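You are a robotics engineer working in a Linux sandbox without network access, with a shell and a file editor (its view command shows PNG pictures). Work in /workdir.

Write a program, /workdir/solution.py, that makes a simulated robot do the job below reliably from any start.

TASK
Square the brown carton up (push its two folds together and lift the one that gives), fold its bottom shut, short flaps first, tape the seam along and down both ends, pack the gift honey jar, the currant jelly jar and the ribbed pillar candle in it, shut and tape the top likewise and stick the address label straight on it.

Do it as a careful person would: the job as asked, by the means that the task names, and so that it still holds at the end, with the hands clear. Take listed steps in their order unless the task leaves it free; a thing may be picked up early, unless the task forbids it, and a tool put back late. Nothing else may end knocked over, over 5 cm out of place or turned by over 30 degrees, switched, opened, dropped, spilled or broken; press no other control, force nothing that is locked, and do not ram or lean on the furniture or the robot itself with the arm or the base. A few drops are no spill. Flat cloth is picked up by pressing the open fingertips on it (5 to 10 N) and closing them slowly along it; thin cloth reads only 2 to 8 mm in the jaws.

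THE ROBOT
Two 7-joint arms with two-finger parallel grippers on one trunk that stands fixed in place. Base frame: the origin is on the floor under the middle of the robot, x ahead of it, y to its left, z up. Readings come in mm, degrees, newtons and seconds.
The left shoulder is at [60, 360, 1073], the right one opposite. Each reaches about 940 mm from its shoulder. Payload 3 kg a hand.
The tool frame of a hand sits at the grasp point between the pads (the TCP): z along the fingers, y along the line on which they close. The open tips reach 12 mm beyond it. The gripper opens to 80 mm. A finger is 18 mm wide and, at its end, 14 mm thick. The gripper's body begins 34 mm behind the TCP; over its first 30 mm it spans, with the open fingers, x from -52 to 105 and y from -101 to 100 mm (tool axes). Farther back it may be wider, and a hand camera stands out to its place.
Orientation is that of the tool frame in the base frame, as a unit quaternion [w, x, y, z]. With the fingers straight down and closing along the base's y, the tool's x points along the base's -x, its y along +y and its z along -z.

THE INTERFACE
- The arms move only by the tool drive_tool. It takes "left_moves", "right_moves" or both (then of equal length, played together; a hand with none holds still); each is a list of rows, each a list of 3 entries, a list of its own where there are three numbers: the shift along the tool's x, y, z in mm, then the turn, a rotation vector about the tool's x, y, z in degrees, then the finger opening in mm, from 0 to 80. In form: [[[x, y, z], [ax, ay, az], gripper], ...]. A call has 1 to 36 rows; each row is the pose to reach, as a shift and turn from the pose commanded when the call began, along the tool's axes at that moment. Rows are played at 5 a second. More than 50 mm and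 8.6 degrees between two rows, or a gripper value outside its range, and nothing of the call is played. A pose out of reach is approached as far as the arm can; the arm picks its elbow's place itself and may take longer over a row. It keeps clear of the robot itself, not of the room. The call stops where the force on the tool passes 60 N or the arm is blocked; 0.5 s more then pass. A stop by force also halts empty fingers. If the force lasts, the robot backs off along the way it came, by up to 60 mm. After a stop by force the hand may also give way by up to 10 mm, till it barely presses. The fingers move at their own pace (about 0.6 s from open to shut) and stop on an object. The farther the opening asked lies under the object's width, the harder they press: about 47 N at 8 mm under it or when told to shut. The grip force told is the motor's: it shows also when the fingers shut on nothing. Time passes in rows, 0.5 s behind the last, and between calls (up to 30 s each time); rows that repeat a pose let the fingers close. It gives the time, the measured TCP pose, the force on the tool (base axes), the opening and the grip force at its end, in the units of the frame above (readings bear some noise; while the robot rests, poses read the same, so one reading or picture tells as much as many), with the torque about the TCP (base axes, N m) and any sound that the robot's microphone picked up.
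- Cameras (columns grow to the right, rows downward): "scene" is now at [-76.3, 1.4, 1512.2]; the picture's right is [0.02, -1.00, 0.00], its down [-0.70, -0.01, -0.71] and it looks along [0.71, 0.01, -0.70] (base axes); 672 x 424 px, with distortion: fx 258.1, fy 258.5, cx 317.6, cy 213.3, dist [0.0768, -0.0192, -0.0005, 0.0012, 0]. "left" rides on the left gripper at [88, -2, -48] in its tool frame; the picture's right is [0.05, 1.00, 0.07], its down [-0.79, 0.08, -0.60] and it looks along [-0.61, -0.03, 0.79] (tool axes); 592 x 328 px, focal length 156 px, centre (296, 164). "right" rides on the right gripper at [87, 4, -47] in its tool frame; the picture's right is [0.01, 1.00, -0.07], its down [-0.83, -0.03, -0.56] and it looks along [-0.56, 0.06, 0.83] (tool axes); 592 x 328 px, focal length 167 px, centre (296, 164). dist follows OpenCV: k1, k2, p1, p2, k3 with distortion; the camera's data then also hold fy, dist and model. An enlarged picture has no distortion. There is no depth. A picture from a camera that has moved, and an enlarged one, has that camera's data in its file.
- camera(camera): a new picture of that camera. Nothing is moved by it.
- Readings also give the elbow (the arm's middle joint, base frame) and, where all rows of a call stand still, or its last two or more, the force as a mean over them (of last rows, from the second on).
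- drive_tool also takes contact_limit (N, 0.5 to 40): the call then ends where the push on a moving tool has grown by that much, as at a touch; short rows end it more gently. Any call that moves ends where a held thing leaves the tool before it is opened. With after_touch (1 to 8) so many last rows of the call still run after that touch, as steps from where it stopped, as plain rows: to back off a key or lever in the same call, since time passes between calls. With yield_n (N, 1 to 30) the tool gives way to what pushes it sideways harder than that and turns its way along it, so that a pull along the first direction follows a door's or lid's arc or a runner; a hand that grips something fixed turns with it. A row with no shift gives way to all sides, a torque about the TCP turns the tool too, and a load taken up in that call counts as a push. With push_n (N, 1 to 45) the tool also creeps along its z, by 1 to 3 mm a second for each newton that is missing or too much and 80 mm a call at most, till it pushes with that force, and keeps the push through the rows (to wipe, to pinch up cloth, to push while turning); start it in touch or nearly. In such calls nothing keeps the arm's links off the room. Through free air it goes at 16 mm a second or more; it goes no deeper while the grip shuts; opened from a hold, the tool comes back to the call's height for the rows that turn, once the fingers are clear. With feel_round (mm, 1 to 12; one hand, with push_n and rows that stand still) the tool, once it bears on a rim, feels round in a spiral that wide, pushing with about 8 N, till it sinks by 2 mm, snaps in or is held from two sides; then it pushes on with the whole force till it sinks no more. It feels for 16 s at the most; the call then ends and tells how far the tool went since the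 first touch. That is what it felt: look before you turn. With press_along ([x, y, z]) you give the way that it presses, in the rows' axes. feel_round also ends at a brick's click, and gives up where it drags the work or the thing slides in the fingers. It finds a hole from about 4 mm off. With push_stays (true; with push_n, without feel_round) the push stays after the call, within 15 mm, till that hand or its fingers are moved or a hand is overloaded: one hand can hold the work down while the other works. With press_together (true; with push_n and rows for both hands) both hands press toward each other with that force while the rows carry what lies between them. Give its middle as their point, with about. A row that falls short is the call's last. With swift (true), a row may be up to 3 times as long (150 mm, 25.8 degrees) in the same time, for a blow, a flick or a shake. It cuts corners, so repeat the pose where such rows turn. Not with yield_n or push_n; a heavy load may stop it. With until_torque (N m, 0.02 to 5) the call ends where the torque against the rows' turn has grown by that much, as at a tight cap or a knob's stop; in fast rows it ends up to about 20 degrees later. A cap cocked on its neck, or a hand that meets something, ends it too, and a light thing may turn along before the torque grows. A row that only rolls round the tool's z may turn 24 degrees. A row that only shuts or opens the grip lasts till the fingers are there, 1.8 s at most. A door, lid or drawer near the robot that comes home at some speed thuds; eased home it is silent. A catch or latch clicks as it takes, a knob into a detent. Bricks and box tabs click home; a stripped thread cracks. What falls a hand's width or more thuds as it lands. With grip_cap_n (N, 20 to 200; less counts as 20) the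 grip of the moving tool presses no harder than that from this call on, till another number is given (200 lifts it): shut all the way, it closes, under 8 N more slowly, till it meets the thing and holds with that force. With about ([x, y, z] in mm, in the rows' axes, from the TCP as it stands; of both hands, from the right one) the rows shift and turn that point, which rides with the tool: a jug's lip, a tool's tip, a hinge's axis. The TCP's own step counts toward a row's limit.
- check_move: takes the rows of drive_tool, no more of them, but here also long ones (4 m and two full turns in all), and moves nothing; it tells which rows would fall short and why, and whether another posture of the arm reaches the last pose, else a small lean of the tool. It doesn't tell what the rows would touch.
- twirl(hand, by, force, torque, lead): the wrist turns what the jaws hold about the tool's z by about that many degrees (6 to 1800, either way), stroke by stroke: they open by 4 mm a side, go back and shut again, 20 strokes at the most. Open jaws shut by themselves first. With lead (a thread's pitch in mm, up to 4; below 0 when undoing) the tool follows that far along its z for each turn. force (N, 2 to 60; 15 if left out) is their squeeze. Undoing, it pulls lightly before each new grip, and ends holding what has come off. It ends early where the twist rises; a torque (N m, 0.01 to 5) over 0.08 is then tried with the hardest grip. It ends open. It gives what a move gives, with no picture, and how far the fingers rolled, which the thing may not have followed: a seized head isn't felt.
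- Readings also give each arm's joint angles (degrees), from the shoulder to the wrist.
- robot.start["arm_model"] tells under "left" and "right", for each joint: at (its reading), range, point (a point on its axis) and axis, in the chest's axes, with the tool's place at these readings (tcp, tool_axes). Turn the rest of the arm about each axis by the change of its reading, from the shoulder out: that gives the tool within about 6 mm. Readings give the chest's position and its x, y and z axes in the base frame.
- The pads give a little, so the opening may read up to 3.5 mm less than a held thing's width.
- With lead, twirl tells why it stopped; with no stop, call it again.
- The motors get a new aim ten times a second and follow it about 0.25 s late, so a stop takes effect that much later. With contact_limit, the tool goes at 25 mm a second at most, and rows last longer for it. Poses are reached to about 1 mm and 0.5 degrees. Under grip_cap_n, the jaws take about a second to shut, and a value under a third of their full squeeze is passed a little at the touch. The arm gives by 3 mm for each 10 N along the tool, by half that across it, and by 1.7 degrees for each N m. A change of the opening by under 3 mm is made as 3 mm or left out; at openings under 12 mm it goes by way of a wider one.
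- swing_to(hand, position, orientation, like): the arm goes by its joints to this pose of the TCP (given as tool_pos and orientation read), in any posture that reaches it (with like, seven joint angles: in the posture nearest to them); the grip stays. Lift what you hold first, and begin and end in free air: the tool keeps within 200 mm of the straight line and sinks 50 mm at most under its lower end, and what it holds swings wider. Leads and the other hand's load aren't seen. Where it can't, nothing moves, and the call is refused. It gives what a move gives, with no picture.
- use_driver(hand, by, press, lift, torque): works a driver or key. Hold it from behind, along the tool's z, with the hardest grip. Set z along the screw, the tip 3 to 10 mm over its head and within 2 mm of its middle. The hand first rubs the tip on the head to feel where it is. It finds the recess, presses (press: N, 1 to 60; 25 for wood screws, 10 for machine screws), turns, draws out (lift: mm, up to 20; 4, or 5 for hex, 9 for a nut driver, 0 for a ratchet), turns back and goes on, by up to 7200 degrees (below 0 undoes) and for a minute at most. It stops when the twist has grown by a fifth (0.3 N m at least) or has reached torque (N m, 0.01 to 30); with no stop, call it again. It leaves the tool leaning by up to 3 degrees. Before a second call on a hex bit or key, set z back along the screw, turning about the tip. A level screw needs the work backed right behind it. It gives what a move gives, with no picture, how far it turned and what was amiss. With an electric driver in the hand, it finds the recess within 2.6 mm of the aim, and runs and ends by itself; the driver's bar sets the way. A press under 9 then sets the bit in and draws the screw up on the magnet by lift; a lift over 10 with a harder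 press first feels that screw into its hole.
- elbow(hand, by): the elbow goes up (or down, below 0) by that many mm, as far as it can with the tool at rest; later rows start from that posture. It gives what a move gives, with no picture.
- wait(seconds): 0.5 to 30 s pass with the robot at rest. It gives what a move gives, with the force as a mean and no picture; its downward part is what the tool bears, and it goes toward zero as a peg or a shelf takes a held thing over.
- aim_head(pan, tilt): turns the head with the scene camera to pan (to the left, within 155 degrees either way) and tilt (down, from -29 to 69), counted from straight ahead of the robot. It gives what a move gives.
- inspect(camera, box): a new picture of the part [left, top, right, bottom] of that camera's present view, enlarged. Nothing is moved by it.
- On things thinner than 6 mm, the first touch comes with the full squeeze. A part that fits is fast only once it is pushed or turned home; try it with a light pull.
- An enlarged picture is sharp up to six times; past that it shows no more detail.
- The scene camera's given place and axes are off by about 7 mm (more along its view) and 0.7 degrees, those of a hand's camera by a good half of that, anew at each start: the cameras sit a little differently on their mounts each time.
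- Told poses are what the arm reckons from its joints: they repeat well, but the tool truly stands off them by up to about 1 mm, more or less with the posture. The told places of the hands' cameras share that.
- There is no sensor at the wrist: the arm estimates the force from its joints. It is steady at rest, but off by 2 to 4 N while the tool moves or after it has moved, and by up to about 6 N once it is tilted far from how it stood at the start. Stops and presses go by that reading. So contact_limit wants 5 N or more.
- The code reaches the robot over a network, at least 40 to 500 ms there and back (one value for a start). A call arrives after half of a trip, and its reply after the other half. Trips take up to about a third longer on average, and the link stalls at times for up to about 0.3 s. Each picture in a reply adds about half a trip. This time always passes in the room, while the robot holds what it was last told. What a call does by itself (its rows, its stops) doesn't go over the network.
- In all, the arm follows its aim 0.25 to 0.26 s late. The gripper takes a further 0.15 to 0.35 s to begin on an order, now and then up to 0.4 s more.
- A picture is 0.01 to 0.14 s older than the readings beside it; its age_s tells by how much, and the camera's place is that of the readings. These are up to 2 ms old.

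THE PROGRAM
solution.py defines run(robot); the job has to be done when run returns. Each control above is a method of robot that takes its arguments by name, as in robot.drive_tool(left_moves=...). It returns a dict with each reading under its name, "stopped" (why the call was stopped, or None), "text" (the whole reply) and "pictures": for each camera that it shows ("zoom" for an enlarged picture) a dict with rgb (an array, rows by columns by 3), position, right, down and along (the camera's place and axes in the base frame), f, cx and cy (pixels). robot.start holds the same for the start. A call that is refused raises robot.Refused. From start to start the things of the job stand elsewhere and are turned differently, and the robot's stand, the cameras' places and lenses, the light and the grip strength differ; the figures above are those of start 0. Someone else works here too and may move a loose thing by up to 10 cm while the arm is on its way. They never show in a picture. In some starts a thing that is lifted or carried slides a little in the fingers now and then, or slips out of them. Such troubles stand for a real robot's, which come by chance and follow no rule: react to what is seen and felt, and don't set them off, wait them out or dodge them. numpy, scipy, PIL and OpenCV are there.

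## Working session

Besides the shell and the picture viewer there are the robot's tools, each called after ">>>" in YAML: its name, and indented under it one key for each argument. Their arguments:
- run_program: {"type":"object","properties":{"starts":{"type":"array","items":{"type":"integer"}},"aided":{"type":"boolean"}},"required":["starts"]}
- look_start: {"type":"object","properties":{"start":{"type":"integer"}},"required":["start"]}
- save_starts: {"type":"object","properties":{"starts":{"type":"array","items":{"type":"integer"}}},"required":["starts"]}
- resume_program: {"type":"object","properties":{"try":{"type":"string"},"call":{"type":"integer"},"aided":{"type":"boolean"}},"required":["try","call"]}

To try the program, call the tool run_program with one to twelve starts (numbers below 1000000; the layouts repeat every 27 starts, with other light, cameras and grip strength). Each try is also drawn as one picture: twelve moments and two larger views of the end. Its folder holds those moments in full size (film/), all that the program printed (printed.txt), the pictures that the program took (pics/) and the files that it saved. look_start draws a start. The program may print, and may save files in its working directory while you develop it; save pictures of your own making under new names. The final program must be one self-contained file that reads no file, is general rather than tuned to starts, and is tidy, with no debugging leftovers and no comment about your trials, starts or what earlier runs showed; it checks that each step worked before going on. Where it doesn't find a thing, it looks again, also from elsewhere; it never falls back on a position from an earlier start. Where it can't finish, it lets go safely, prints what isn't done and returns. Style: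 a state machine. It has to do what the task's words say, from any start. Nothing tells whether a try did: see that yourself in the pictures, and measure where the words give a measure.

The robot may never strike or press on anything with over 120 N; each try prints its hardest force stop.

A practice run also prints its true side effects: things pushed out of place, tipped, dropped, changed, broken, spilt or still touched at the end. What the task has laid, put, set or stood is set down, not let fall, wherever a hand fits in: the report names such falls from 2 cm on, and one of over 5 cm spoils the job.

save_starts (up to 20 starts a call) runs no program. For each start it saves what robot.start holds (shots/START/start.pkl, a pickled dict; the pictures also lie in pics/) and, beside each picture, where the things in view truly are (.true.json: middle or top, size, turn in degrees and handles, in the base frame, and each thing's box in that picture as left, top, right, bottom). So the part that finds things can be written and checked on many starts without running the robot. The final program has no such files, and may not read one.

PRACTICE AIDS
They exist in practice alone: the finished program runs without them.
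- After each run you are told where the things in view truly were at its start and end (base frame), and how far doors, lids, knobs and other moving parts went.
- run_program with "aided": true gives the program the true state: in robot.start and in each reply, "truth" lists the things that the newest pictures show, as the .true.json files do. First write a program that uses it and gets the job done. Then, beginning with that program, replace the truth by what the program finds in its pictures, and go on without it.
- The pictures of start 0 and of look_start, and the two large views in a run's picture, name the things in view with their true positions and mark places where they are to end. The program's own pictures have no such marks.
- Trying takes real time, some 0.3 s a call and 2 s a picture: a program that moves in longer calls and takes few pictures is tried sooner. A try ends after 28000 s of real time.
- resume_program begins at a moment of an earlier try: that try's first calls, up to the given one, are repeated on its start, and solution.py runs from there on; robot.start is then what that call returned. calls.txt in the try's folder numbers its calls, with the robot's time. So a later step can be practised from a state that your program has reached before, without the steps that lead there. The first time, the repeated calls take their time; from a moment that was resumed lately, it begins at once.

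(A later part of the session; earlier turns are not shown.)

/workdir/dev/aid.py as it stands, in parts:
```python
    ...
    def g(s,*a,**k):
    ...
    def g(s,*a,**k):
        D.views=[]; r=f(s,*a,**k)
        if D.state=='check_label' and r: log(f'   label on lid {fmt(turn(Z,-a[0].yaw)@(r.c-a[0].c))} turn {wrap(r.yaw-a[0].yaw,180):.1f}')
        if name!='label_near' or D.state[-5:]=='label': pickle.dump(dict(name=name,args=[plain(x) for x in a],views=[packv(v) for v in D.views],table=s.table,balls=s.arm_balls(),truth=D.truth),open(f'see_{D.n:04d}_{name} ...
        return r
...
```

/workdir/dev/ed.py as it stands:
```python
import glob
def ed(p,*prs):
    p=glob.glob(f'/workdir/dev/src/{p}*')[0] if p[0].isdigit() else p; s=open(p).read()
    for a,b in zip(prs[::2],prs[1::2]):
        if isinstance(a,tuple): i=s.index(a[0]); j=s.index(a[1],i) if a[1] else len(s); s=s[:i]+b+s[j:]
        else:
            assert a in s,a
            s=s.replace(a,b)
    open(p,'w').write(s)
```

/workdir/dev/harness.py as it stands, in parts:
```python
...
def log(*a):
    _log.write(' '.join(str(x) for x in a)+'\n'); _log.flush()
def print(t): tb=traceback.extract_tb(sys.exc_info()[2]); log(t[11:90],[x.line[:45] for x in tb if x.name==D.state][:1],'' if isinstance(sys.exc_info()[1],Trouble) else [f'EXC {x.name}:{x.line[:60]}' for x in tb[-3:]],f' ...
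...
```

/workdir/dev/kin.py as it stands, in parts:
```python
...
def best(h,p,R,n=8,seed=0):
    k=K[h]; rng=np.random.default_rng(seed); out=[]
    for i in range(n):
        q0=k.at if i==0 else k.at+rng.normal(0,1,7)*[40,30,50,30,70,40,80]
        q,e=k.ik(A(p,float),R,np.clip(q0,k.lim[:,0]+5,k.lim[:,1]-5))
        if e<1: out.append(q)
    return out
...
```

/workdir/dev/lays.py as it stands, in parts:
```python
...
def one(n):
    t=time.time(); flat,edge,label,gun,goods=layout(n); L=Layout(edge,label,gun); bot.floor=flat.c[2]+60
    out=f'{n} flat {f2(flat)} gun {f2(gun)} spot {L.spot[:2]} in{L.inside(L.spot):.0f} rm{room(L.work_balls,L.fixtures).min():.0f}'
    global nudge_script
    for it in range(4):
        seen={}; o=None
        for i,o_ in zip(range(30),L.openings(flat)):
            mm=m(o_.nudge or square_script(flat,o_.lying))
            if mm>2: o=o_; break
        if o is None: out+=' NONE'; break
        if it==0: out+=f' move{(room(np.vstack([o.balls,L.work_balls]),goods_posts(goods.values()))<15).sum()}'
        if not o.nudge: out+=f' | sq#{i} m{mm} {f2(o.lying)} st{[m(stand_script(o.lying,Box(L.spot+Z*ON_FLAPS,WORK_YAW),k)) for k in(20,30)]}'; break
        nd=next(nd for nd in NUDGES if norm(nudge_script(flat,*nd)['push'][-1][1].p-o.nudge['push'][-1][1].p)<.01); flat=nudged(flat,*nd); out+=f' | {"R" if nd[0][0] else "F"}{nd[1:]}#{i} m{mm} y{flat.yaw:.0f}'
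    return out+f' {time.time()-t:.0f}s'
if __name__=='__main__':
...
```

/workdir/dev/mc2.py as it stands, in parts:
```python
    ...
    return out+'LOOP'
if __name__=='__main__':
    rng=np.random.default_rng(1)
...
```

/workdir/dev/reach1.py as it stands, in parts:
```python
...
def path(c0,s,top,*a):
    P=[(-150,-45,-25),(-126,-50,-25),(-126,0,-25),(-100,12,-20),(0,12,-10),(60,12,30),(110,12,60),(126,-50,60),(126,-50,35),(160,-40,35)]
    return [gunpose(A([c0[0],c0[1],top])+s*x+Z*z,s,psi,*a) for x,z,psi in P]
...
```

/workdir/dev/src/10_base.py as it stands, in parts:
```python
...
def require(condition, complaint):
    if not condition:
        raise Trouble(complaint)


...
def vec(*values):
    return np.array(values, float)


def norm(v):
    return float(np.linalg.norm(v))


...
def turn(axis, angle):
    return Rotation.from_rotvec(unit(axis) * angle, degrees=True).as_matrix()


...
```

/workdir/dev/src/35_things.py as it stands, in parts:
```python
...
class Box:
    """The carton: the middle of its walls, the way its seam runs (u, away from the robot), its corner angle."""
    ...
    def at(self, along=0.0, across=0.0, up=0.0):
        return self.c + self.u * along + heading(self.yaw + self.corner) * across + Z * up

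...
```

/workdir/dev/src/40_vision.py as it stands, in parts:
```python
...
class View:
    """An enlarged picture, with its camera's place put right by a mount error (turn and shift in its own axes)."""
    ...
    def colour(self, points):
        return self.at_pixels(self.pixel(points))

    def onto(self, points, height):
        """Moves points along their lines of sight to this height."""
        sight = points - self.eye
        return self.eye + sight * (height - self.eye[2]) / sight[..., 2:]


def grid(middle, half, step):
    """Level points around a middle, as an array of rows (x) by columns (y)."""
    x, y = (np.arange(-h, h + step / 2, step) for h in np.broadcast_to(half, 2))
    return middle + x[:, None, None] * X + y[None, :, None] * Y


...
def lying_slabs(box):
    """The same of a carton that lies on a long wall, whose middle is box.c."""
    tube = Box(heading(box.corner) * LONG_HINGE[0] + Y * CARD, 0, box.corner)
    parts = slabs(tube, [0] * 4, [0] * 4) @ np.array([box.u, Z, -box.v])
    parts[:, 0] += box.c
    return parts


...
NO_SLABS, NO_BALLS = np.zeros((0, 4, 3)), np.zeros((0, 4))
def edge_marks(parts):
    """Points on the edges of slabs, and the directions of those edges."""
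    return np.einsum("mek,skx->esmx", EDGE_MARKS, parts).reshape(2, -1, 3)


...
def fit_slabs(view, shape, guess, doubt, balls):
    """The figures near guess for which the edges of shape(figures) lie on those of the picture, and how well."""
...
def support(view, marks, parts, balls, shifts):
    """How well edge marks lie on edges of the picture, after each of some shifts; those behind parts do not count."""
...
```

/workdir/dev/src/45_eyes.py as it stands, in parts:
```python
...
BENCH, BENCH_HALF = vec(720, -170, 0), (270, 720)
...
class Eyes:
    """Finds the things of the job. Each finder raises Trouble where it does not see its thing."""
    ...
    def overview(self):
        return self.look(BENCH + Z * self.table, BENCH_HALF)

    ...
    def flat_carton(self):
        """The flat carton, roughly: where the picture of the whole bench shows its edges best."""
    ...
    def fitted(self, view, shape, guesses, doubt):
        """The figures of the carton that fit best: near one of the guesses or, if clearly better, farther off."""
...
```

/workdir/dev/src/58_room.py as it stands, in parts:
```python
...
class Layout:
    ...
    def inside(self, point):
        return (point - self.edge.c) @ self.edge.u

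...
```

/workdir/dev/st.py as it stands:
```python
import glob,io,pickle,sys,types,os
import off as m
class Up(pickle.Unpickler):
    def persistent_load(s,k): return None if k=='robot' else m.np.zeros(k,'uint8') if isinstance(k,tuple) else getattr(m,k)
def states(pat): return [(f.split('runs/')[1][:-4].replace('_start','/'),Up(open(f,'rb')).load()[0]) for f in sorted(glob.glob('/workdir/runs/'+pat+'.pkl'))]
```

```bash
cd /workdir/dev; grep -n -A22 "^def slide_script" src/50_scripts.py; sed -n 205,222p src/60_job.py; sed -n 350,398p src/60_job.py; for s in 22 76 222 229 230; do echo == $s; grep -v "cal \|plan" ../runs/133_start$s/log.txt | head -24; done
```

```text
353:def slide_script(flat, end):
354-    """Where its edges cannot be got at, the right hand slides the flat carton by its upper face."""
355-    top, goal = (Box(box.at(110, 0, FLAT_HEIGHT), box.yaw) for box in (flat, end))
356-    return draw_script("right", top, goal, -90, 70)
357-
358-
359-def showing_script(aside):
360-    """Both hands show their open fingers to the head camera, near to it and far from it."""
361-    def showing(*place):
362-        away = heading(azimuth(place))
363-        return Pose(vec(*place) + Y * aside, axes(leaning(away, 15), x=-away), 80)
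364-
365-    return {"show": [(showing(x, left, z), showing(x, right, z))
366-                     for x, left, right, z in ((450, 160, -260, 1130), (470, 260, -130, 1000), (650, 120, -400, 890))]}
                self.eyes.good_near(good, place, 18, (), hand)
                self.goods[good] = place
                return
        raise Trouble(f"the {good.name} does not stand where it was set down")

    def draw(self, hand, script, name):
        """Bears on the thing under the fingertips, and draws it over the table."""
        bot = self.bot
        end, clear = (script[part][-1][HANDS.index(hand)] for part in ("draw", "leave"))
        require(bot.touch(hand, -Z * 60), f"the {name} is not felt")
        bot.go(hand, end.up(bot.aim[hand].p[2] - end.p[2]), step=6, angle=4, hold=3, push_n=9)
        bot.jaws(hand, clear.gap)
        bot.both(script["leave"], step=15)
        bot.park(hand)

    def carton_room(self):
        """Balls for the room that the carton now takes from the table."""
        return self.carton_balls() + vec(0, 0, -40, 25) if self.bottom_shut else card_balls(lying_slabs(self.flat))
        return "find_good"

    def approach_flat(self, script):
        """Brings the hands down beside the flat carton, if that still lies as it did."""
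        self.bot.both(self.bot.begin([script])["approach"][:1], hold=1)
        now = self.eyes.lying_carton(self.flat)
        require(all(norm(now.at(fold) - self.flat.at(fold)) < 6 for fold in (-110, 270)), "the carton has been moved")
        self.bot.both(script["approach"][1:], hold=2)

    def nudge(self):
        bot, script = self.bot, self.opening.nudge
        self.approach_flat(script)
        if "draw" in script:
            self.draw("right", script, "carton")
        else:
            bot.gently(script["push"], 14)
            bot.both(script["leave"], step=20)
            bot.park()
        return "survey"

    # ------------------------------------------------------------ states: the carton

    def square(self):
        bot, lying = self.bot, self.opening.lying
        script = square_script(self.flat, lying)
        self.approach_flat(script)
        bot.both(script["land"], step=8, hold=1)
        bot.both(script["squeeze"], step=5, hold=2)
        bot.both(script["give"], step=12, hold=1)
        bot.both(script["open"], step=4, hold=1)
        bot.both(script["clear"])
        bot.both(script["lean"], step=10)
        bot.both(script["crease"], step=3, contact_limit=14)
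        bot.both(script["leave"], step=10)
        bot.park()
        self.lying = self.eyes.seek("right", self.eyes.lying_carton, replace(lying, corner=80), (15, 15, 6, 12))
        require(55 < self.lying.corner < 105 and abs(self.lying.yaw - lying.yaw) < 25, "the carton has not opened")
        return "stand_up"

    def find_fold(self):
        """Looks how far a broken-off try has opened the carton."""
        eyes = self.eyes
        with suppress(Trouble):
            found = eyes.lying_carton(replace(self.flat, corner=30), (15, 15, 6, 6), (2, 15, 45, 60, 80))
            if found.corner > 6 and eyes.fit > 0.42:
                self.flat = self.lying = found
                return "stand_up" if found.corner > 55 else "square"
        return "survey"

== 22
=prepare@0
=feel_table@16
=survey@24
=clear_way@35
=survey@52
=clear_way@63
=survey@81
=nudge@92
slide: by 40,40,30 miss -0,-1,-2 corner 2.0
=survey@105
=square@116
   lyin 647,-338,-63,88 e -0,0,-1,0,-3 fit 0.62
== stand_up @135 t=277
    end  ('647,-337,740', -63.0, 0) ('610,-357,822', -63.0)
== 76
=prepare@0
=feel_table@16
=survey@24
=clear_way@35
=survey@52
=clear_way@63
=survey@81
=nudge@92
slide: by 40,40,30 miss -12,-19,-16 corner 2.1
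=survey@105
=nudge@116
slide: by 0,40,15 miss 1,-9,-7 corner 2.1
=survey@129
=square@140
   lyin 616,-288,-67,88 e -0,1,-1,0,-6 fit 0.56
== stand_up @159 t=260
    end  ('616,-288,740', -67.0, 0) ('577,-304,822', -67.0)
== 222
=prepare@0
=feel_table@16
=survey@25
=clear_way@36
=survey@53
=clear_way@64
=survey@82
=nudge@93
slide: by -40,120,0 miss 6,-9,-1 corner 2.0
=survey@106
=nudge@117
slide: by -40,0,0 miss 5,1,-1 corner 2.0
=survey@130
=square@141
   lyin 657,-294,-64,88 e -0,0,-0,0,-4 fit 0.58
== stand_up @160 t=340
    end  ('657,-293,748', -64.0, 0) ('619,-312,830', -64.0)
== 229
=prepare@0
=feel_table@16
=survey@25
=clear_way@36
=survey@53
=clear_way@64
=survey@82
=nudge@93
slide: by -40,80,30 miss 2,-11,-17 corner 2.2
=survey@106
=nudge@117
slide: by 0,0,15 miss 1,-2,-14 corner 2.1
=survey@130
=nudge@141
slide: by 0,0,15 miss 2,-3,-14 corner 2.2
=survey@154
=nudge@165
slide: by 0,0,15 miss 4,-2,-14 corner 2.1
=survey@178
=nudge@189
slide: by 0,0,15 miss 1,-2,-14 corner 2.2
=survey@202
=nudge@213
slide: by 0,0,15 miss 2,-1,-14 corner 2.1
== 230
=prepare@0
=feel_table@16
=survey@25
=clear_way@36
=survey@53
=nudge@64
slide: by -40,80,15 miss 12,-31,-9 corner 2.1
=survey@77
=nudge@88
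slide: by 0,0,15 miss 2,-1,-10 corner 2.0
=survey@101
=nudge@112
slide: by 0,0,15 miss -1,-0,-5 corner 2.1
=survey@125
=square@136
   lyin 690,-280,-63,88 e 1,0,-1,0,-5 fit 0.52
== stand_up @155 t=306
    end  ('691,-279,733', -63.0, 0) ('653,-299,815', -63.0)
```

```bash
cd /workdir/dev; cat > t49.py <<'E'
import json,re,sys
from sv import *
from PIL import Image
from multiprocessing import Pool
def load(d):
    f=d+'/pics/020_zoom'; P=json.load(open(f+'.json')); P['rgb']=np.array(Image.open(f+'.png'))[...,:3]
    m=np.zeros(6)
    if os.path.exists(d+'/log.txt'):
        r=re.search(r'cal scene \d+ \d+ (\S+)',open(d+'/log.txt').read())
        if r: m=vec(*map(float,r[1].split(',')))
    return View(P,m)
def one(d):
    view=load(d); middle, shifts = BENCH + Z * 750, grid(np.zeros(3), (200, 500), 7).reshape(-1, 3)
    S=[]
    yaws=list(range(-159,-20,3))
    for yaw in yaws:
        parts = lying_slabs(Box(middle, yaw, 2)); S.append(support(view, edge_marks(parts), parts, NO_BALLS, shifts))
    S=np.array(S); out=d.split('runs/')[1]
    for k in range(2):
        i,j=np.unravel_index(S.argmax(),S.shape); b=Box(middle+shifts[j],yaws[i],2)
        pts=np.array([b.at(a,c,12) for a in range(-80,241,40) for c in(-80,-20,20,80)]); col=view.colour(pts)
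        out+=f' | {S[i,j]:.2f} {b.at(80)[:2].round()} {b.yaw} rb {np.median(col@vec(1,0,-1)):.2f} sd {np.abs(col-np.median(col,0)).mean():.2f}'
        S[:,np.linalg.norm(shifts-shifts[j],axis=1)<150]=0
    return out
if __name__=='__main__':
    seen={}
    for f in sorted(glob.glob('/workdir/runs/*/pics/020_zoom.png')):
        d=f.split('/pics')[0]
        if os.path.exists(d+'/pics/015_zoom.png'): seen[d.split('start')[-1]]=d
    with Pool(2) as p: print('\n'.join(p.map(one,seen.values())))
E
time python t49.py
```

```text
088_start13 | 0.70 [ 701. -393.] -96 rb 0.60 sd 0.09 | 0.56 [ 631. -225.] -96 rb 0.53 sd 0.10
088_start2 | 0.70 [ 682. -336.] -99 rb 0.65 sd 0.08 | 0.54 [ 619. -161.] -99 rb 0.58 sd 0.12
087_start6 | 0.73 [ 741. -466.] -72 rb 0.68 sd 0.12 | 0.51 [ 911. -204.] -96 rb 0.43 sd 0.38
087_start9 | 0.66 [ 671. -120.] -87 rb 0.64 sd 0.06 | 0.57 [ 675. -491.] -84 rb 0.61 sd 0.25
088_start8 | 0.66 [ 705. -235.] -108 rb 0.69 sd 0.09 | 0.55 [ 635. -445.] -108 rb 0.67 sd 0.23
089_start15 | 0.62 [ 635. -190.] -93 rb 0.57 sd 0.09 | 0.54 [ 911. -113.] -96 rb 0.24 sd 0.30
089_start16 | 0.65 [ 694. -307.] -117 rb 0.71 sd 0.06 | 0.52 [ 599. -498.] -114 rb 0.43 sd 0.09
089_start18 | 0.68 [ 666. -105.] -81 rb 0.60 sd 0.07 | 0.55 [ 923. -141.] -87 rb 0.38 sd 0.12
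089_start30 | 0.68 [ 684. -314.] -78 rb 0.70 sd 0.05 | 0.51 [646. 132.] -90 rb 0.55 sd 0.28
089_start33 | 0.69 [ 738. -465.] -69 rb 0.78 sd 0.11 | 0.54 [ 911. -204.] -96 rb 0.50 sd 0.37
089_start36 | 0.66 [ 671. -120.] -87 rb 0.56 sd 0.07 | 0.55 [ 668. -491.] -84 rb 0.35 sd 0.29
089_start37 | 0.67 [ 741. -183.] -87 rb 0.59 sd 0.14 | 0.48 [ 759. -337.] -84 rb 0.67 sd 0.32
089_start38 | 0.69 [ 674. -236.] -75 rb 0.46 sd 0.13 | 0.50 [ 923. -169.] -87 rb 0.22 sd 0.15
090_start54 | 0.70 [ 757. -295.] -96 rb 0.61 sd 0.10 | 0.53 [632. 181.] -90 rb 0.25 sd 0.12
090_start63 | 0.65 [ 671. -120.] -87 rb 0.55 sd 0.06 | 0.55 [ 675. -498.] -84 rb 0.36 sd 0.24
094_start83 | 0.70 [ 682. -336.] -99 rb 0.83 sd 0.07 | 0.55 [ 659. -547.] -96 rb 0.81 sd 0.25
101_start85 | 0.68 [ 716. -285.] -75 rb 0.94 sd 0.14 | 0.53 [ 881. -235.] -72 rb 0.46 sd 0.10
094_start91 | 0.63 [ 748. -176.] -87 rb 0.71 sd 0.12 | 0.47 [915.  41.] -93 rb 0.26 sd 0.26
094_start92 | 0.70 [ 674. -236.] -75 rb 0.52 sd 0.14 | 0.52 [ 705. -391.] -78 rb 0.57 sd 0.29
101_start93 | 0.76 [ 661. -335.] -63 rb 0.68 sd 0.08 | 0.54 [ 876. -148.] -96 rb 0.47 sd 0.36
094_start95 | 0.67 [ 720. -386.] -87 rb 0.53 sd 0.10 | 0.54 [ 902. -195.] -102 rb 0.22 sd 0.30
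094_start96 | 0.65 [ 632. -197.] -90 rb 0.69 sd 0.10 | 0.56 [ 904. -113.] -96 rb 0.36 sd 0.28
094_start97 | 0.64 [ 694. -307.] -117 rb 0.59 sd 0.06 | 0.51 [ 596. -503.] -117 rb 0.53 sd 0.11
094_start99 | 0.65 [ 666. -105.] -81 rb 0.54 sd 0.06 | 0.53 [ 923. -141.] -87 rb 0.22 sd 0.14
104_start113 | 0.68 [ 748. -286.] -102 rb 0.69 sd 0.08 | 0.55 [ 706. -496.] -102 rb 0.34 sd 0.14
104_start114 | 0.69 [ 738. -472.] -69 rb 0.67 sd 0.10 | 0.50 [ 902. -202.] -102 rb 0.29 sd 0.34
104_start115 | 0.69 [ 692. -316.] -87 rb 0.70 sd 0.13 | 0.52 [775.  76.] -93 rb 0.36 sd 0.23
107_start117 | 0.69 [ 671. -120.] -87 rb 0.52 sd 0.07 | 0.56 [ 675. -498.] -84 rb 0.33 sd 0.26
104_start121 | 0.67 [ 701. -393.] -96 rb 0.61 sd 0.08 | 0.56 [ 624. -225.] -96 rb 0.53 sd 0.10
108_start126 | 0.63 [ 668. -106.] -84 rb 0.60 sd 0.05 | 0.52 [916. -22.] -87 rb 0.31 sd 0.23
104_start127 | 0.68 [ 738. -302.] -84 rb 0.64 sd 0.14 | 0.52 [877.  44.] -105 rb 0.26 sd 0.30
109_start137 | 0.65 [ 682. -336.] -99 rb 0.49 sd 0.06 | 0.54 [ 659. -547.] -96 rb 0.46 sd 0.22
108_start171 | 0.71 [ 678. -120.] -87 rb 0.60 sd 0.09 | 0.58 [ 680. -497.] -81 rb 0.49 sd 0.26
108_start173 | 0.66 [ 674. -236.] -75 rb 0.83 sd 0.13 | 0.50 [ 923. -169.] -87 rb 0.49 sd 0.15
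109_start174 | 0.77 [ 661. -335.] -63 rb 0.46 sd 0.07 | 0.55 [ 871. -154.] -99 rb 0.32 sd 0.29
108_start176 | 0.65 [ 720. -386.] -87 rb 0.64 sd 0.11 | 0.54 [ 902. -195.] -102 rb 0.35 sd 0.31
108_start178 | 0.66 [ 694. -300.] -117 rb 0.69 sd 0.07 | 0.53 [ 764. -167.] -117 rb 0.65 sd 0.34
109_start180 | 0.64 [ 661. -106.] -84 rb 0.57 sd 0.05 | 0.52 [ 927. -141.] -84 rb 0.30 sd 0.11
109_start190 | 0.69 [ 709. -295.] -90 rb 0.64 sd 0.07 | 0.52 [ 526. -281.] -96 rb 0.50 sd 0.10
109_start195 | 0.72 [ 734. -466.] -72 rb 0.64 sd 0.11 | 0.54 [694.  -1.] -96 rb 0.30 sd 0.22
126_start196 | 0.65 [ 692. -316.] -87 rb 0.49 sd 0.13 | 0.51 [857. -56.] -99 rb 0.24 sd 0.39
109_start202 | 0.67 [ 701. -393.] -96 rb 0.66 sd 0.10 | 0.55 [ 526. -372.] -96 rb 0.32 sd 0.07
109_start206 | 0.64 [ 729. -196.] -81 rb 0.53 sd 0.16 | 0.52 [841. 188.] -96 rb 0.20 sd 0.42
110_start192 | 0.71 [ 684. -314.] -78 rb 0.61 sd 0.06 | 0.51 [ 719. -468.] -78 rb 0.62 sd 0.13
110_start197 | 0.68 [ 701. -241.] -111 rb 0.55 sd 0.09 | 0.57 [ 635. -445.] -108 rb 0.58 sd 0.26
127_start198 | 0.67 [ 671. -120.] -87 rb 0.52 sd 0.06 | 0.57 [ 668. -498.] -84 rb 0.32 sd 0.26
110_start203 | 0.72 [ 720. -386.] -87 rb 0.69 sd 0.13 | 0.54 [708.  97.] -96 rb 0.53 sd 0.22
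126_start207 | 0.63 [ 661. -106.] -84 rb 0.54 sd 0.06 | 0.55 [ 923. -141.] -87 rb 0.36 sd 0.14
126_start208 | 0.68 [ 738. -302.] -84 rb 0.69 sd 0.14 | 0.52 [870.  30.] -105 rb 0.33 sd 0.33
124_start217 | 0.69 [ 709. -295.] -90 rb 0.66 sd 0.09 | 0.53 [ 614. -134.] -93 rb 0.56 sd 0.16
127_start218 | 0.69 [ 682. -336.] -99 rb 0.62 sd 0.08 | 0.57 [ 659. -547.] -96 rb 0.63 sd 0.27
124_start219 | 0.71 [ 684. -314.] -78 rb 0.83 sd 0.06 | 0.51 [ 719. -468.] -78 rb 0.84 sd 0.14
130_start225 | 0.69 [ 671. -120.] -87 rb 0.58 sd 0.07 | 0.56 [ 675. -491.] -84 rb 0.52 sd 0.26
133_start229 | 0.67 [ 701. -393.] -96 rb 0.76 sd 0.07 | 0.56 [ 530. -372.] -93 rb 0.26 sd 0.10
133_start230 | 0.64 [ 720. -386.] -87 rb 0.61 sd 0.10 | 0.54 [ 902. -195.] -102 rb 0.30 sd 0.31
130_start233 | 0.62 [ 729. -196.] -81 rb 0.57 sd 0.14 | 0.51 [841. 188.] -96 rb 0.36 sd 0.44
131_start20 | 0.72 [ 720. -291.] -72 rb 0.71 sd 0.17 | 0.53 [663. 146.] -93 rb 0.44 sd 0.25
131_start21 | 0.56 [ 673. -218.] -96 rb 0.62 sd 0.08 | 0.51 [ 906. -490.] -99 rb 0.54 sd 0.39
133_start22 | 0.65 [ 593. -410.] -108 rb 0.41 sd 0.09 | 0.62 [ 897. -183.] -96 rb 0.41 sd 0.31
131_start23 | 0.63 [ 734. -244.] -102 rb 0.59 sd 0.09 | 0.54 [ 898. -579.] -105 rb 0.65 sd 0.53
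131_start24 | 0.71 [ 643. -344.] -87 rb 0.67 sd 0.09 | 0.54 [701.  83.] -96 rb 0.45 sd 0.17
131_start26 | 0.68 [ 743. -210.] -81 rb 0.71 sd 0.16 | 0.52 [652. 174.] -96 rb 0.65 sd 0.27
133_start222 | 0.69 [ 734. -466.] -72 rb 0.71 sd 0.10 | 0.54 [694.  -1.] -96 rb 0.31 sd 0.32
133_start49 | 0.60 [ 902. -181.] -102 rb 0.48 sd 0.30 | 0.59 [ 593. -410.] -108 rb 0.52 sd 0.09
real	3m25.392s
user	5m43.905s
sys	0m59.315s
```

```bash
cd /workdir/dev; cat > t50.py <<'E'
from t49 import *
import time
def one(d):
    view=load(d); middle, shifts = BENCH + Z * 740, grid(np.zeros(3), (200, 500), 7).reshape(-1, 3)
    def tried(yaw):
        parts = lying_slabs(Box(middle, yaw, 2))
        score = support(view, edge_marks(parts), parts, NO_BALLS, shifts)
        return score.max(), Box(middle + shifts[score.argmax()], yaw, 2)
    out=d.split('runs/')[1]; t=time.time()
    F=sorted(map(tried, range(-159, -20, 3)),key=lambda f:-f[0])[:8]
    box=lambda f: Box(view.onto(vec(*f[:2],740),f[3]),f[2],2)
    R=[]
    for s,b in F:
        f,fit=fit_slabs(view,lambda f:lying_slabs(box(f)),(*b.c[:2],b.yaw,740),(6,6,2,10),NO_BALLS); R.append((fit,s,box(f)))
    R.sort(key=lambda r:-r[0]); b=R[0][2]
    o=[r for r in R if norm(r[2].c-b.c)>40]
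    return out+f' {R[0][0]:.2f} ({R[0][1]:.2f}) {b.at(80).round()} {b.yaw:.0f} | '+(f'{o[0][0]:.2f} ({max(r[1] for r in o):.2f}) {o[0][2].at(80).round()}' if o else '')+f' {time.time()-t:.0f}s'
if __name__=='__main__':
    L=['133_start49','133_start22','133_start76','131_start21','131_start23','130_start233','089_start15','126_start207','108_start171','088_start13','127_start218','109_start206','131_start20','094_start91']
    with Pool(2) as p: print('\n'.join(p.map(one,['/workdir/runs/'+l for l in L])))
E
time python t50.py; head -30 ../runs/131_start25/calls.txt | cut -c1-100; cat ../runs/131_start25/printed.txt
```

```text
1 1.6 s swing_to
2 3.2 s swing_to
3 4.4 s drive_tool
4 4.5 s inspect
5 4.8 s inspect
6 7.0 s drive_tool
7 7.1 s inspect
8 7.3 s inspect
9 10.2 s drive_tool
10 10.4 s inspect
11 10.6 s inspect
12 10.9 s inspect
13 11.1 s inspect
14 13.2 s drive_tool
15 16.1 s swing_to
16 18.2 s swing_to
17 18.4 s inspect
18 26.5 s swing_to
19 28.9 s drive_tool
20 33.3 s drive_tool
21 34.7 s drive_tool
22 35.9 s drive_tool
23 37.5 s drive_tool
24 40.2 s swing_to
25 40.3 s inspect
26 46.5 s inspect
27 48.5 s inspect
28 48.8 s inspect
29 49.0 s inspect
30 49.6 s inspect
Trouble in tape: stopped in row 26 (right hand): the held thing left the tool; the commanded pose is now the measured one
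Trouble in return_gun: stopped in row 3 (right hand): the held thing left the tool; the commanded pose is now the measured one
The parcel is ready.multiprocessing.pool.RemoteTraceback: 
"""
Traceback (most recent call last):
  File "/workdir/dev/t50.py", line 4, in one
    view=load(d); middle, shifts = BENCH + Z * 740, grid(np.zeros(3), (200, 500), 7).reshape(-1, 3)
  File "/workdir/dev/t49.py", line 6, in load
    f=d+'/pics/020_zoom'; P=json.load(open(f+'.json')); P['rgb']=np.array(Image.open(f+'.png'))[...,:3]
                                      ~~~~^^^^^^^^^^^
FileNotFoundError: [Errno 2] No such file or directory: '/workdir/runs/133_start76/pics/020_zoom.json'
"""

The above exception was the direct cause of the following exception:

Traceback (most recent call last):
  File "/workdir/dev/t50.py", line 20, in <module>
    with Pool(2) as p: print('\n'.join(p.map(one,['/workdir/runs/'+l for l in L])))
                                       ~~~~~^^^^^^^^^^^^^^^^^^^^^^^^^^^^^^^^^^^^^
FileNotFoundError: [Errno 2] No such file or directory: '/workdir/runs/133_start76/pics/020_zoom.json'

real	0m58.899s
user	1m43.919s
sys	0m11.974s
```

```bash
cd /workdir/dev; ls ../runs/133_start76/pics | grep png | head -16 | tr '\n' ' '; python - <<'E'
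import re
s=open('t49.py').read()
s=s.replace("f=d+'/pics/020_zoom';","f=sorted(glob.glob(d+'/pics/*_zoom.png'))[8][:-4];")
open('t49.py','w').write(s)
E
time OMP_NUM_THREADS=1 python t50.py
```

```text
000_left.png 000_right.png 000_scene.png 004_zoom.png 005_zoom.png 008_zoom.png 009_zoom.png 011_zoom.png 012_zoom.png 013_zoom.png 014_zoom.png 019_zoom.png 030_zoom.png 031_zoom.png 033_zoom.png 034_zoom.png 133_start49 0.61 (0.61) [ 599. -409.  744.] -107 | 0.43 (0.58) [ 909. -199.  738.] 8s
133_start22 0.68 (0.65) [ 603. -412.  739.] -107 | 0.44 (0.61) [ 914. -202.  733.] 8s
133_start76 0.67 (0.59) [ 604. -410.  740.] -107 | 0.43 (0.58) [ 913. -200.  735.] 8s
131_start21 0.57 (0.54) [ 697. -225.  721.] -96 | 0.34 (0.49) [ 907. -484.  712.] 8s
131_start23 0.64 (0.55) [ 750. -249.  741.] -103 | 0.35 (0.54) [825. 229. 706.] 8s
130_start233 0.65 (0.56) [ 739. -194.  741.] -82 | 0.32 (0.50) [895. 185. 728.] 8s
089_start15 0.62 (0.64) [ 649. -195.  736.] -91 | 0.36 (0.50) [850.  12. 736.] 8s
126_start207 0.65 (0.64) [ 674. -103.  741.] -82 | 0.39 (0.52) [926.  10. 737.] 8s
108_start171 0.61 (0.56) [ 694. -119.  734.] -86 | 0.40 (0.58) [ 671. -486.  769.] 7s
088_start13 0.67 (0.51) [ 706. -394.  743.] -97 | 0.36 (0.48) [ 908. -711.  730.] 8s
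127_start218 0.66 (0.68) [ 686. -333.  749.] -98 | 0.42 (0.52) [ 592. -321.  761.] 8s
109_start206 0.65 (0.66) [ 740. -193.  738.] -81 | 0.37 (0.52) [853. 194. 763.] 8s
131_start20 0.61 (0.50) [ 720. -289.  748.] -70 | 0.32 (0.52) [683. 177. 733.] 8s
094_start91 0.59 (0.64) [ 757. -179.  741.] -85 | 0.31 (0.49) [914.  45. 740.] 8s
real	1m2.566s
user	1m35.145s
sys	0m13.328s
```

```bash
cd /workdir/dev; cat > e1.py <<'E'
from ed import ed
ed('45', ('    def flat_carton(self):','    def fitted(self'), '''    def flat_carton(self):
        """The flat carton, roughly: of the likeliest places in a picture of the whole bench, the one that fits best."""
        def shape(figures):
            return lying_slabs(Box(view.onto(vec(*figures[:2], self.table), figures[3]), figures[2], 2))

        def tried(yaw):
            parts = shape((*BENCH[:2], yaw, self.table))
            score = support(view, edge_marks(parts), parts, NO_BALLS, shifts)
            return score.max(), (*(BENCH + shifts[score.argmax()])[:2], yaw, self.table)

        view, shifts = self.overview(), grid(np.zeros(3), (200, 500), 5).reshape(-1, 3)
        likeliest = sorted(map(tried, range(-159, -20, 3)))[-8:]
        (x, y, yaw, _), fit = max((fit_slabs(view, shape, guess, (6, 6, 2, 10), NO_BALLS) for _, guess in likeliest),
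                                  key=lambda found: found[1])
        require(fit > 0.47, "the flat carton is not to be seen")
        return Box(vec(x, y, self.table), yaw, 2)

''')
ed('58', '''SLIDES = list(product(range(-120, 121, 40), range(-120, 201, 40), (-20, 0, 15, 30)))''',
'''SLIDES = list(product(range(-120, 121, 40), range(-120, 201, 40), (-20, 0, 15, 30)))''',
'''        """The same for slides. They depend on friction, and so cost more."""''','''        """The same for slides. They depend on friction, and so cost more; the carton turns only while it travels."""''',
'''            if self.inside(middle) > 85:
''','''            if self.inside(middle) > 85 and math.hypot(x, y) > 1.8 * abs(angle):
''')
E
python e1.py; python lint.py 20; cat > t50.py <<'E'
from t49 import *
import time,sv,off
def one(d):
    view=load(d); e=Eyes.__new__(Eyes); e.table=750; e.look=lambda *a,**k:view; R=[]; g=Eyes.flat_carton.__globals__; f0=g['fit_slabs']; t=time.time()
    def ff(*a): r=f0(*a); R.append(r); return r
    g['fit_slabs']=ff
    try: b=e.flat_carton()
    except Trouble: b=None
    g['fit_slabs']=f0
    R.sort(key=lambda r:-r[1]); o=[r for r in R if norm((r[0]-R[0][0])[:2])>40]
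    return d.split('start')[1]+f' {R[0][1]:.2f} n{8-len(o)} {b and b.at(80)[:2].round()}'+(f' {o[0][1]:.2f}' if o else '')+f' {time.time()-t:.0f}s'
if __name__=='__main__':
    seen={}
    for f in sorted(glob.glob('/workdir/runs/1[0-3]*/pics/01[45]_zoom.png')):
        d=f.split('/pics')[0]
        if len(glob.glob(d+'/pics/00*_zoom.png'))>=3: seen[d.split('start')[-1]]=d
    L=sorted(seen.values(),key=lambda d:int(d.split('start')[1])%27)
    with Pool(2) as p: print('; '.join(p.map(one,L)))
E
time OMP_NUM_THREADS=1 python t50.py
```

```text
[]
108 0.67 n5 [ 751. -293.] 0.38 13s; 189 0.59 n5 [ 753. -293.] 0.41 13s; 216 0.60 n5 [ 751. -292.] 0.39 12s; 243 0.62 n5 [ 746. -303.] 0.39 13s; 109 0.64 n4 [ 713. -295.] 0.41 13s; 190 0.67 n5 [ 713. -293.] 0.41 13s; 217 0.65 n4 [ 710. -294.] 0.42 13s; 244 0.64 n5 [ 733. -306.] 0.41 13s; 137 0.63 n5 [ 685. -333.] 0.35 14s; 191 0.69 n5 [ 686. -333.] 0.37 13s; 218 0.65 n5 [ 686. -333.] 0.38 13s; 245 0.65 n4 [ 717. -335.] 0.40 13s; 165 0.64 n5 [ 688. -312.] 0.36 12s; 192 0.68 n6 [ 681. -313.] 0.31 13s; 219 0.65 n5 [ 682. -315.] 0.30 13s; 246 0.64 n5 [ 697. -317.] 0.32 13s; 85 0.64 n5 [ 716. -285.] 0.32 14s; 139 0.59 n5 [ 721. -286.] 0.28 14s; 193 0.60 n5 [ 719. -285.] 0.29 14s; 220 0.64 n5 [ 716. -287.] 0.32 13s; 247 0.59 n5 [ 702. -277.] 0.34 13s; 113 0.67 n5 [ 745. -283.] 0.42 13s; 194 0.59 n5 [ 752. -286.] 0.42 13s; 221 0.65 n5 [ 751. -285.] 0.41 13s; 114 0.58 n5 [ 737. -468.] 0.34 14s; 195 0.60 n5 [ 742. -467.] 0.40 13s; 222 0.61 n6 [ 736. -467.] 0.35 13s; 115 0.65 n4 [ 693. -316.] 0.37 14s; 196 0.65 n4 [ 687. -314.] 0.40 14s; 223 0.64 n4 [ 691. -314.] 0.33 13s; 170 0.68 n4 [ 706. -237.] 0.33 13s; 197 0.64 n5 [ 705. -237.] 0.35 14s; 224 0.60 n5 [ 704. -235.] 0.32 14s; 117 0.65 n5 [ 678. -120.] 0.37 14s; 171 0.61 n4 [ 678. -118.]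 0.42 14s; 198 0.62 n4 [ 675. -119.] 0.37 14s; 225 0.64 n5 [ 676. -118.] 0.40 14s; 172 0.68 n4 [ 748. -178.] 0.43 14s; 199 0.64 n4 [ 748. -177.] 0.41 15s; 226 0.69 n5 [ 751. -178.] 0.41 14s; 173 0.65 n5 [ 673. -233.] 0.32 13s; 200 0.67 n5 [ 673. -232.] 0.32 14s; 227 0.60 n5 [ 674. -234.] 0.39 14s; 93 0.57 n5 [ 664. -333.] 0.33 14s; 174 0.60 n5 [ 662. -335.] 0.38 15s; 201 0.56 n5 [ 664. -334.] 0.32 14s; 228 0.58 n5 [ 663. -333.] 0.32 14s; 121 0.66 n5 [ 697. -391.] 0.33 14s; 202 0.66 n5 [ 696. -391.] 0.33 14s; 229 0.62 n5 [ 702. -391.] 0.32 15s; 176 0.63 n4 [ 719. -383.] 0.45 13s; 203 0.64 n5 [ 723. -382.] 0.37 14s; 230 0.64 n4 [ 719. -382.] 0.35 14s; 177 0.63 n4 [ 635. -193.] 0.35 14s; 204 0.64 n4 [ 635. -192.] 0.39 14s; 231 0.62 n4 [ 635. -192.] 0.33 13s; 178 0.63 n5 [ 698. -304.] 0.33 14s; 205 0.59 n5 [ 694. -303.] 0.35 13s; 232 0.59 n5 [ 697. -304.] 0.34 14s; 98 0.68 n6 [ 729. -192.] 0.32 15s; 125 0.65 n5 [ 729. -191.] 0.34 15s; 206 0.64 n4 [ 728. -192.] 0.37 14s; 233 0.65 n4 [ 729. -192.] 0.34 15s; 126 0.69 n4 [ 671. -102.] 0.39 14s; 180 0.64 n3 [ 668. -102.] 0.37 14s; 207 0.65 n4 [ 666. -104.] 0.42 14s; 127 0.62 n5 [ 736. -301.] 0.32 15s; 208 0.62 n5 [ 738. -302.] 0.32 15s; 20 0.62 n6 [ 718. -289.] 0.35 15s; 21 0.55 n3 [ 669. -219.] 0.37 15s; 22 0.64 n3 [ 593. -407.] 0.43 14s; 49 0.61 n3 [ 593. -406.] 0.44 14s; 76 0.67 n3 [ 595. -406.] 0.43 14s; 23 0.66 n4 [ 741. -247.] 0.39 14s; 24 0.60 n4 [ 647. -343.] 0.36 14s; 25 0.66 n5 [ 700. -244.] 0.36 15s; 26 0.62 n5 [ 746. -209.] 0.37 15s
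real	9m14.811s
user	14m42.387s
sys	2m41.353s
```

```bash
cd /workdir/dev
python mc2.py 0 2>&1 | tail -5 | cut -c1-600; cp -r src bak/src_134; python b.py
```

```text
0 pq 1s | 1 pq 1s | 2 pq 1s | 3 q 1s | 4 pq 1s | 5 pq 1s | 6 ppq 7s | 7 pq 1s | 8 pq 1s | 9 q 0s | 10 pq 1s | 11 q 0s | 12 q 0s | 13 ppq 2s | 14 pq 1s | 15 q 0s | 16 pq 1s | 17 pq 1s | 18 q 0s | 19 pq 1s | 22 dq 7s | 
ok
```

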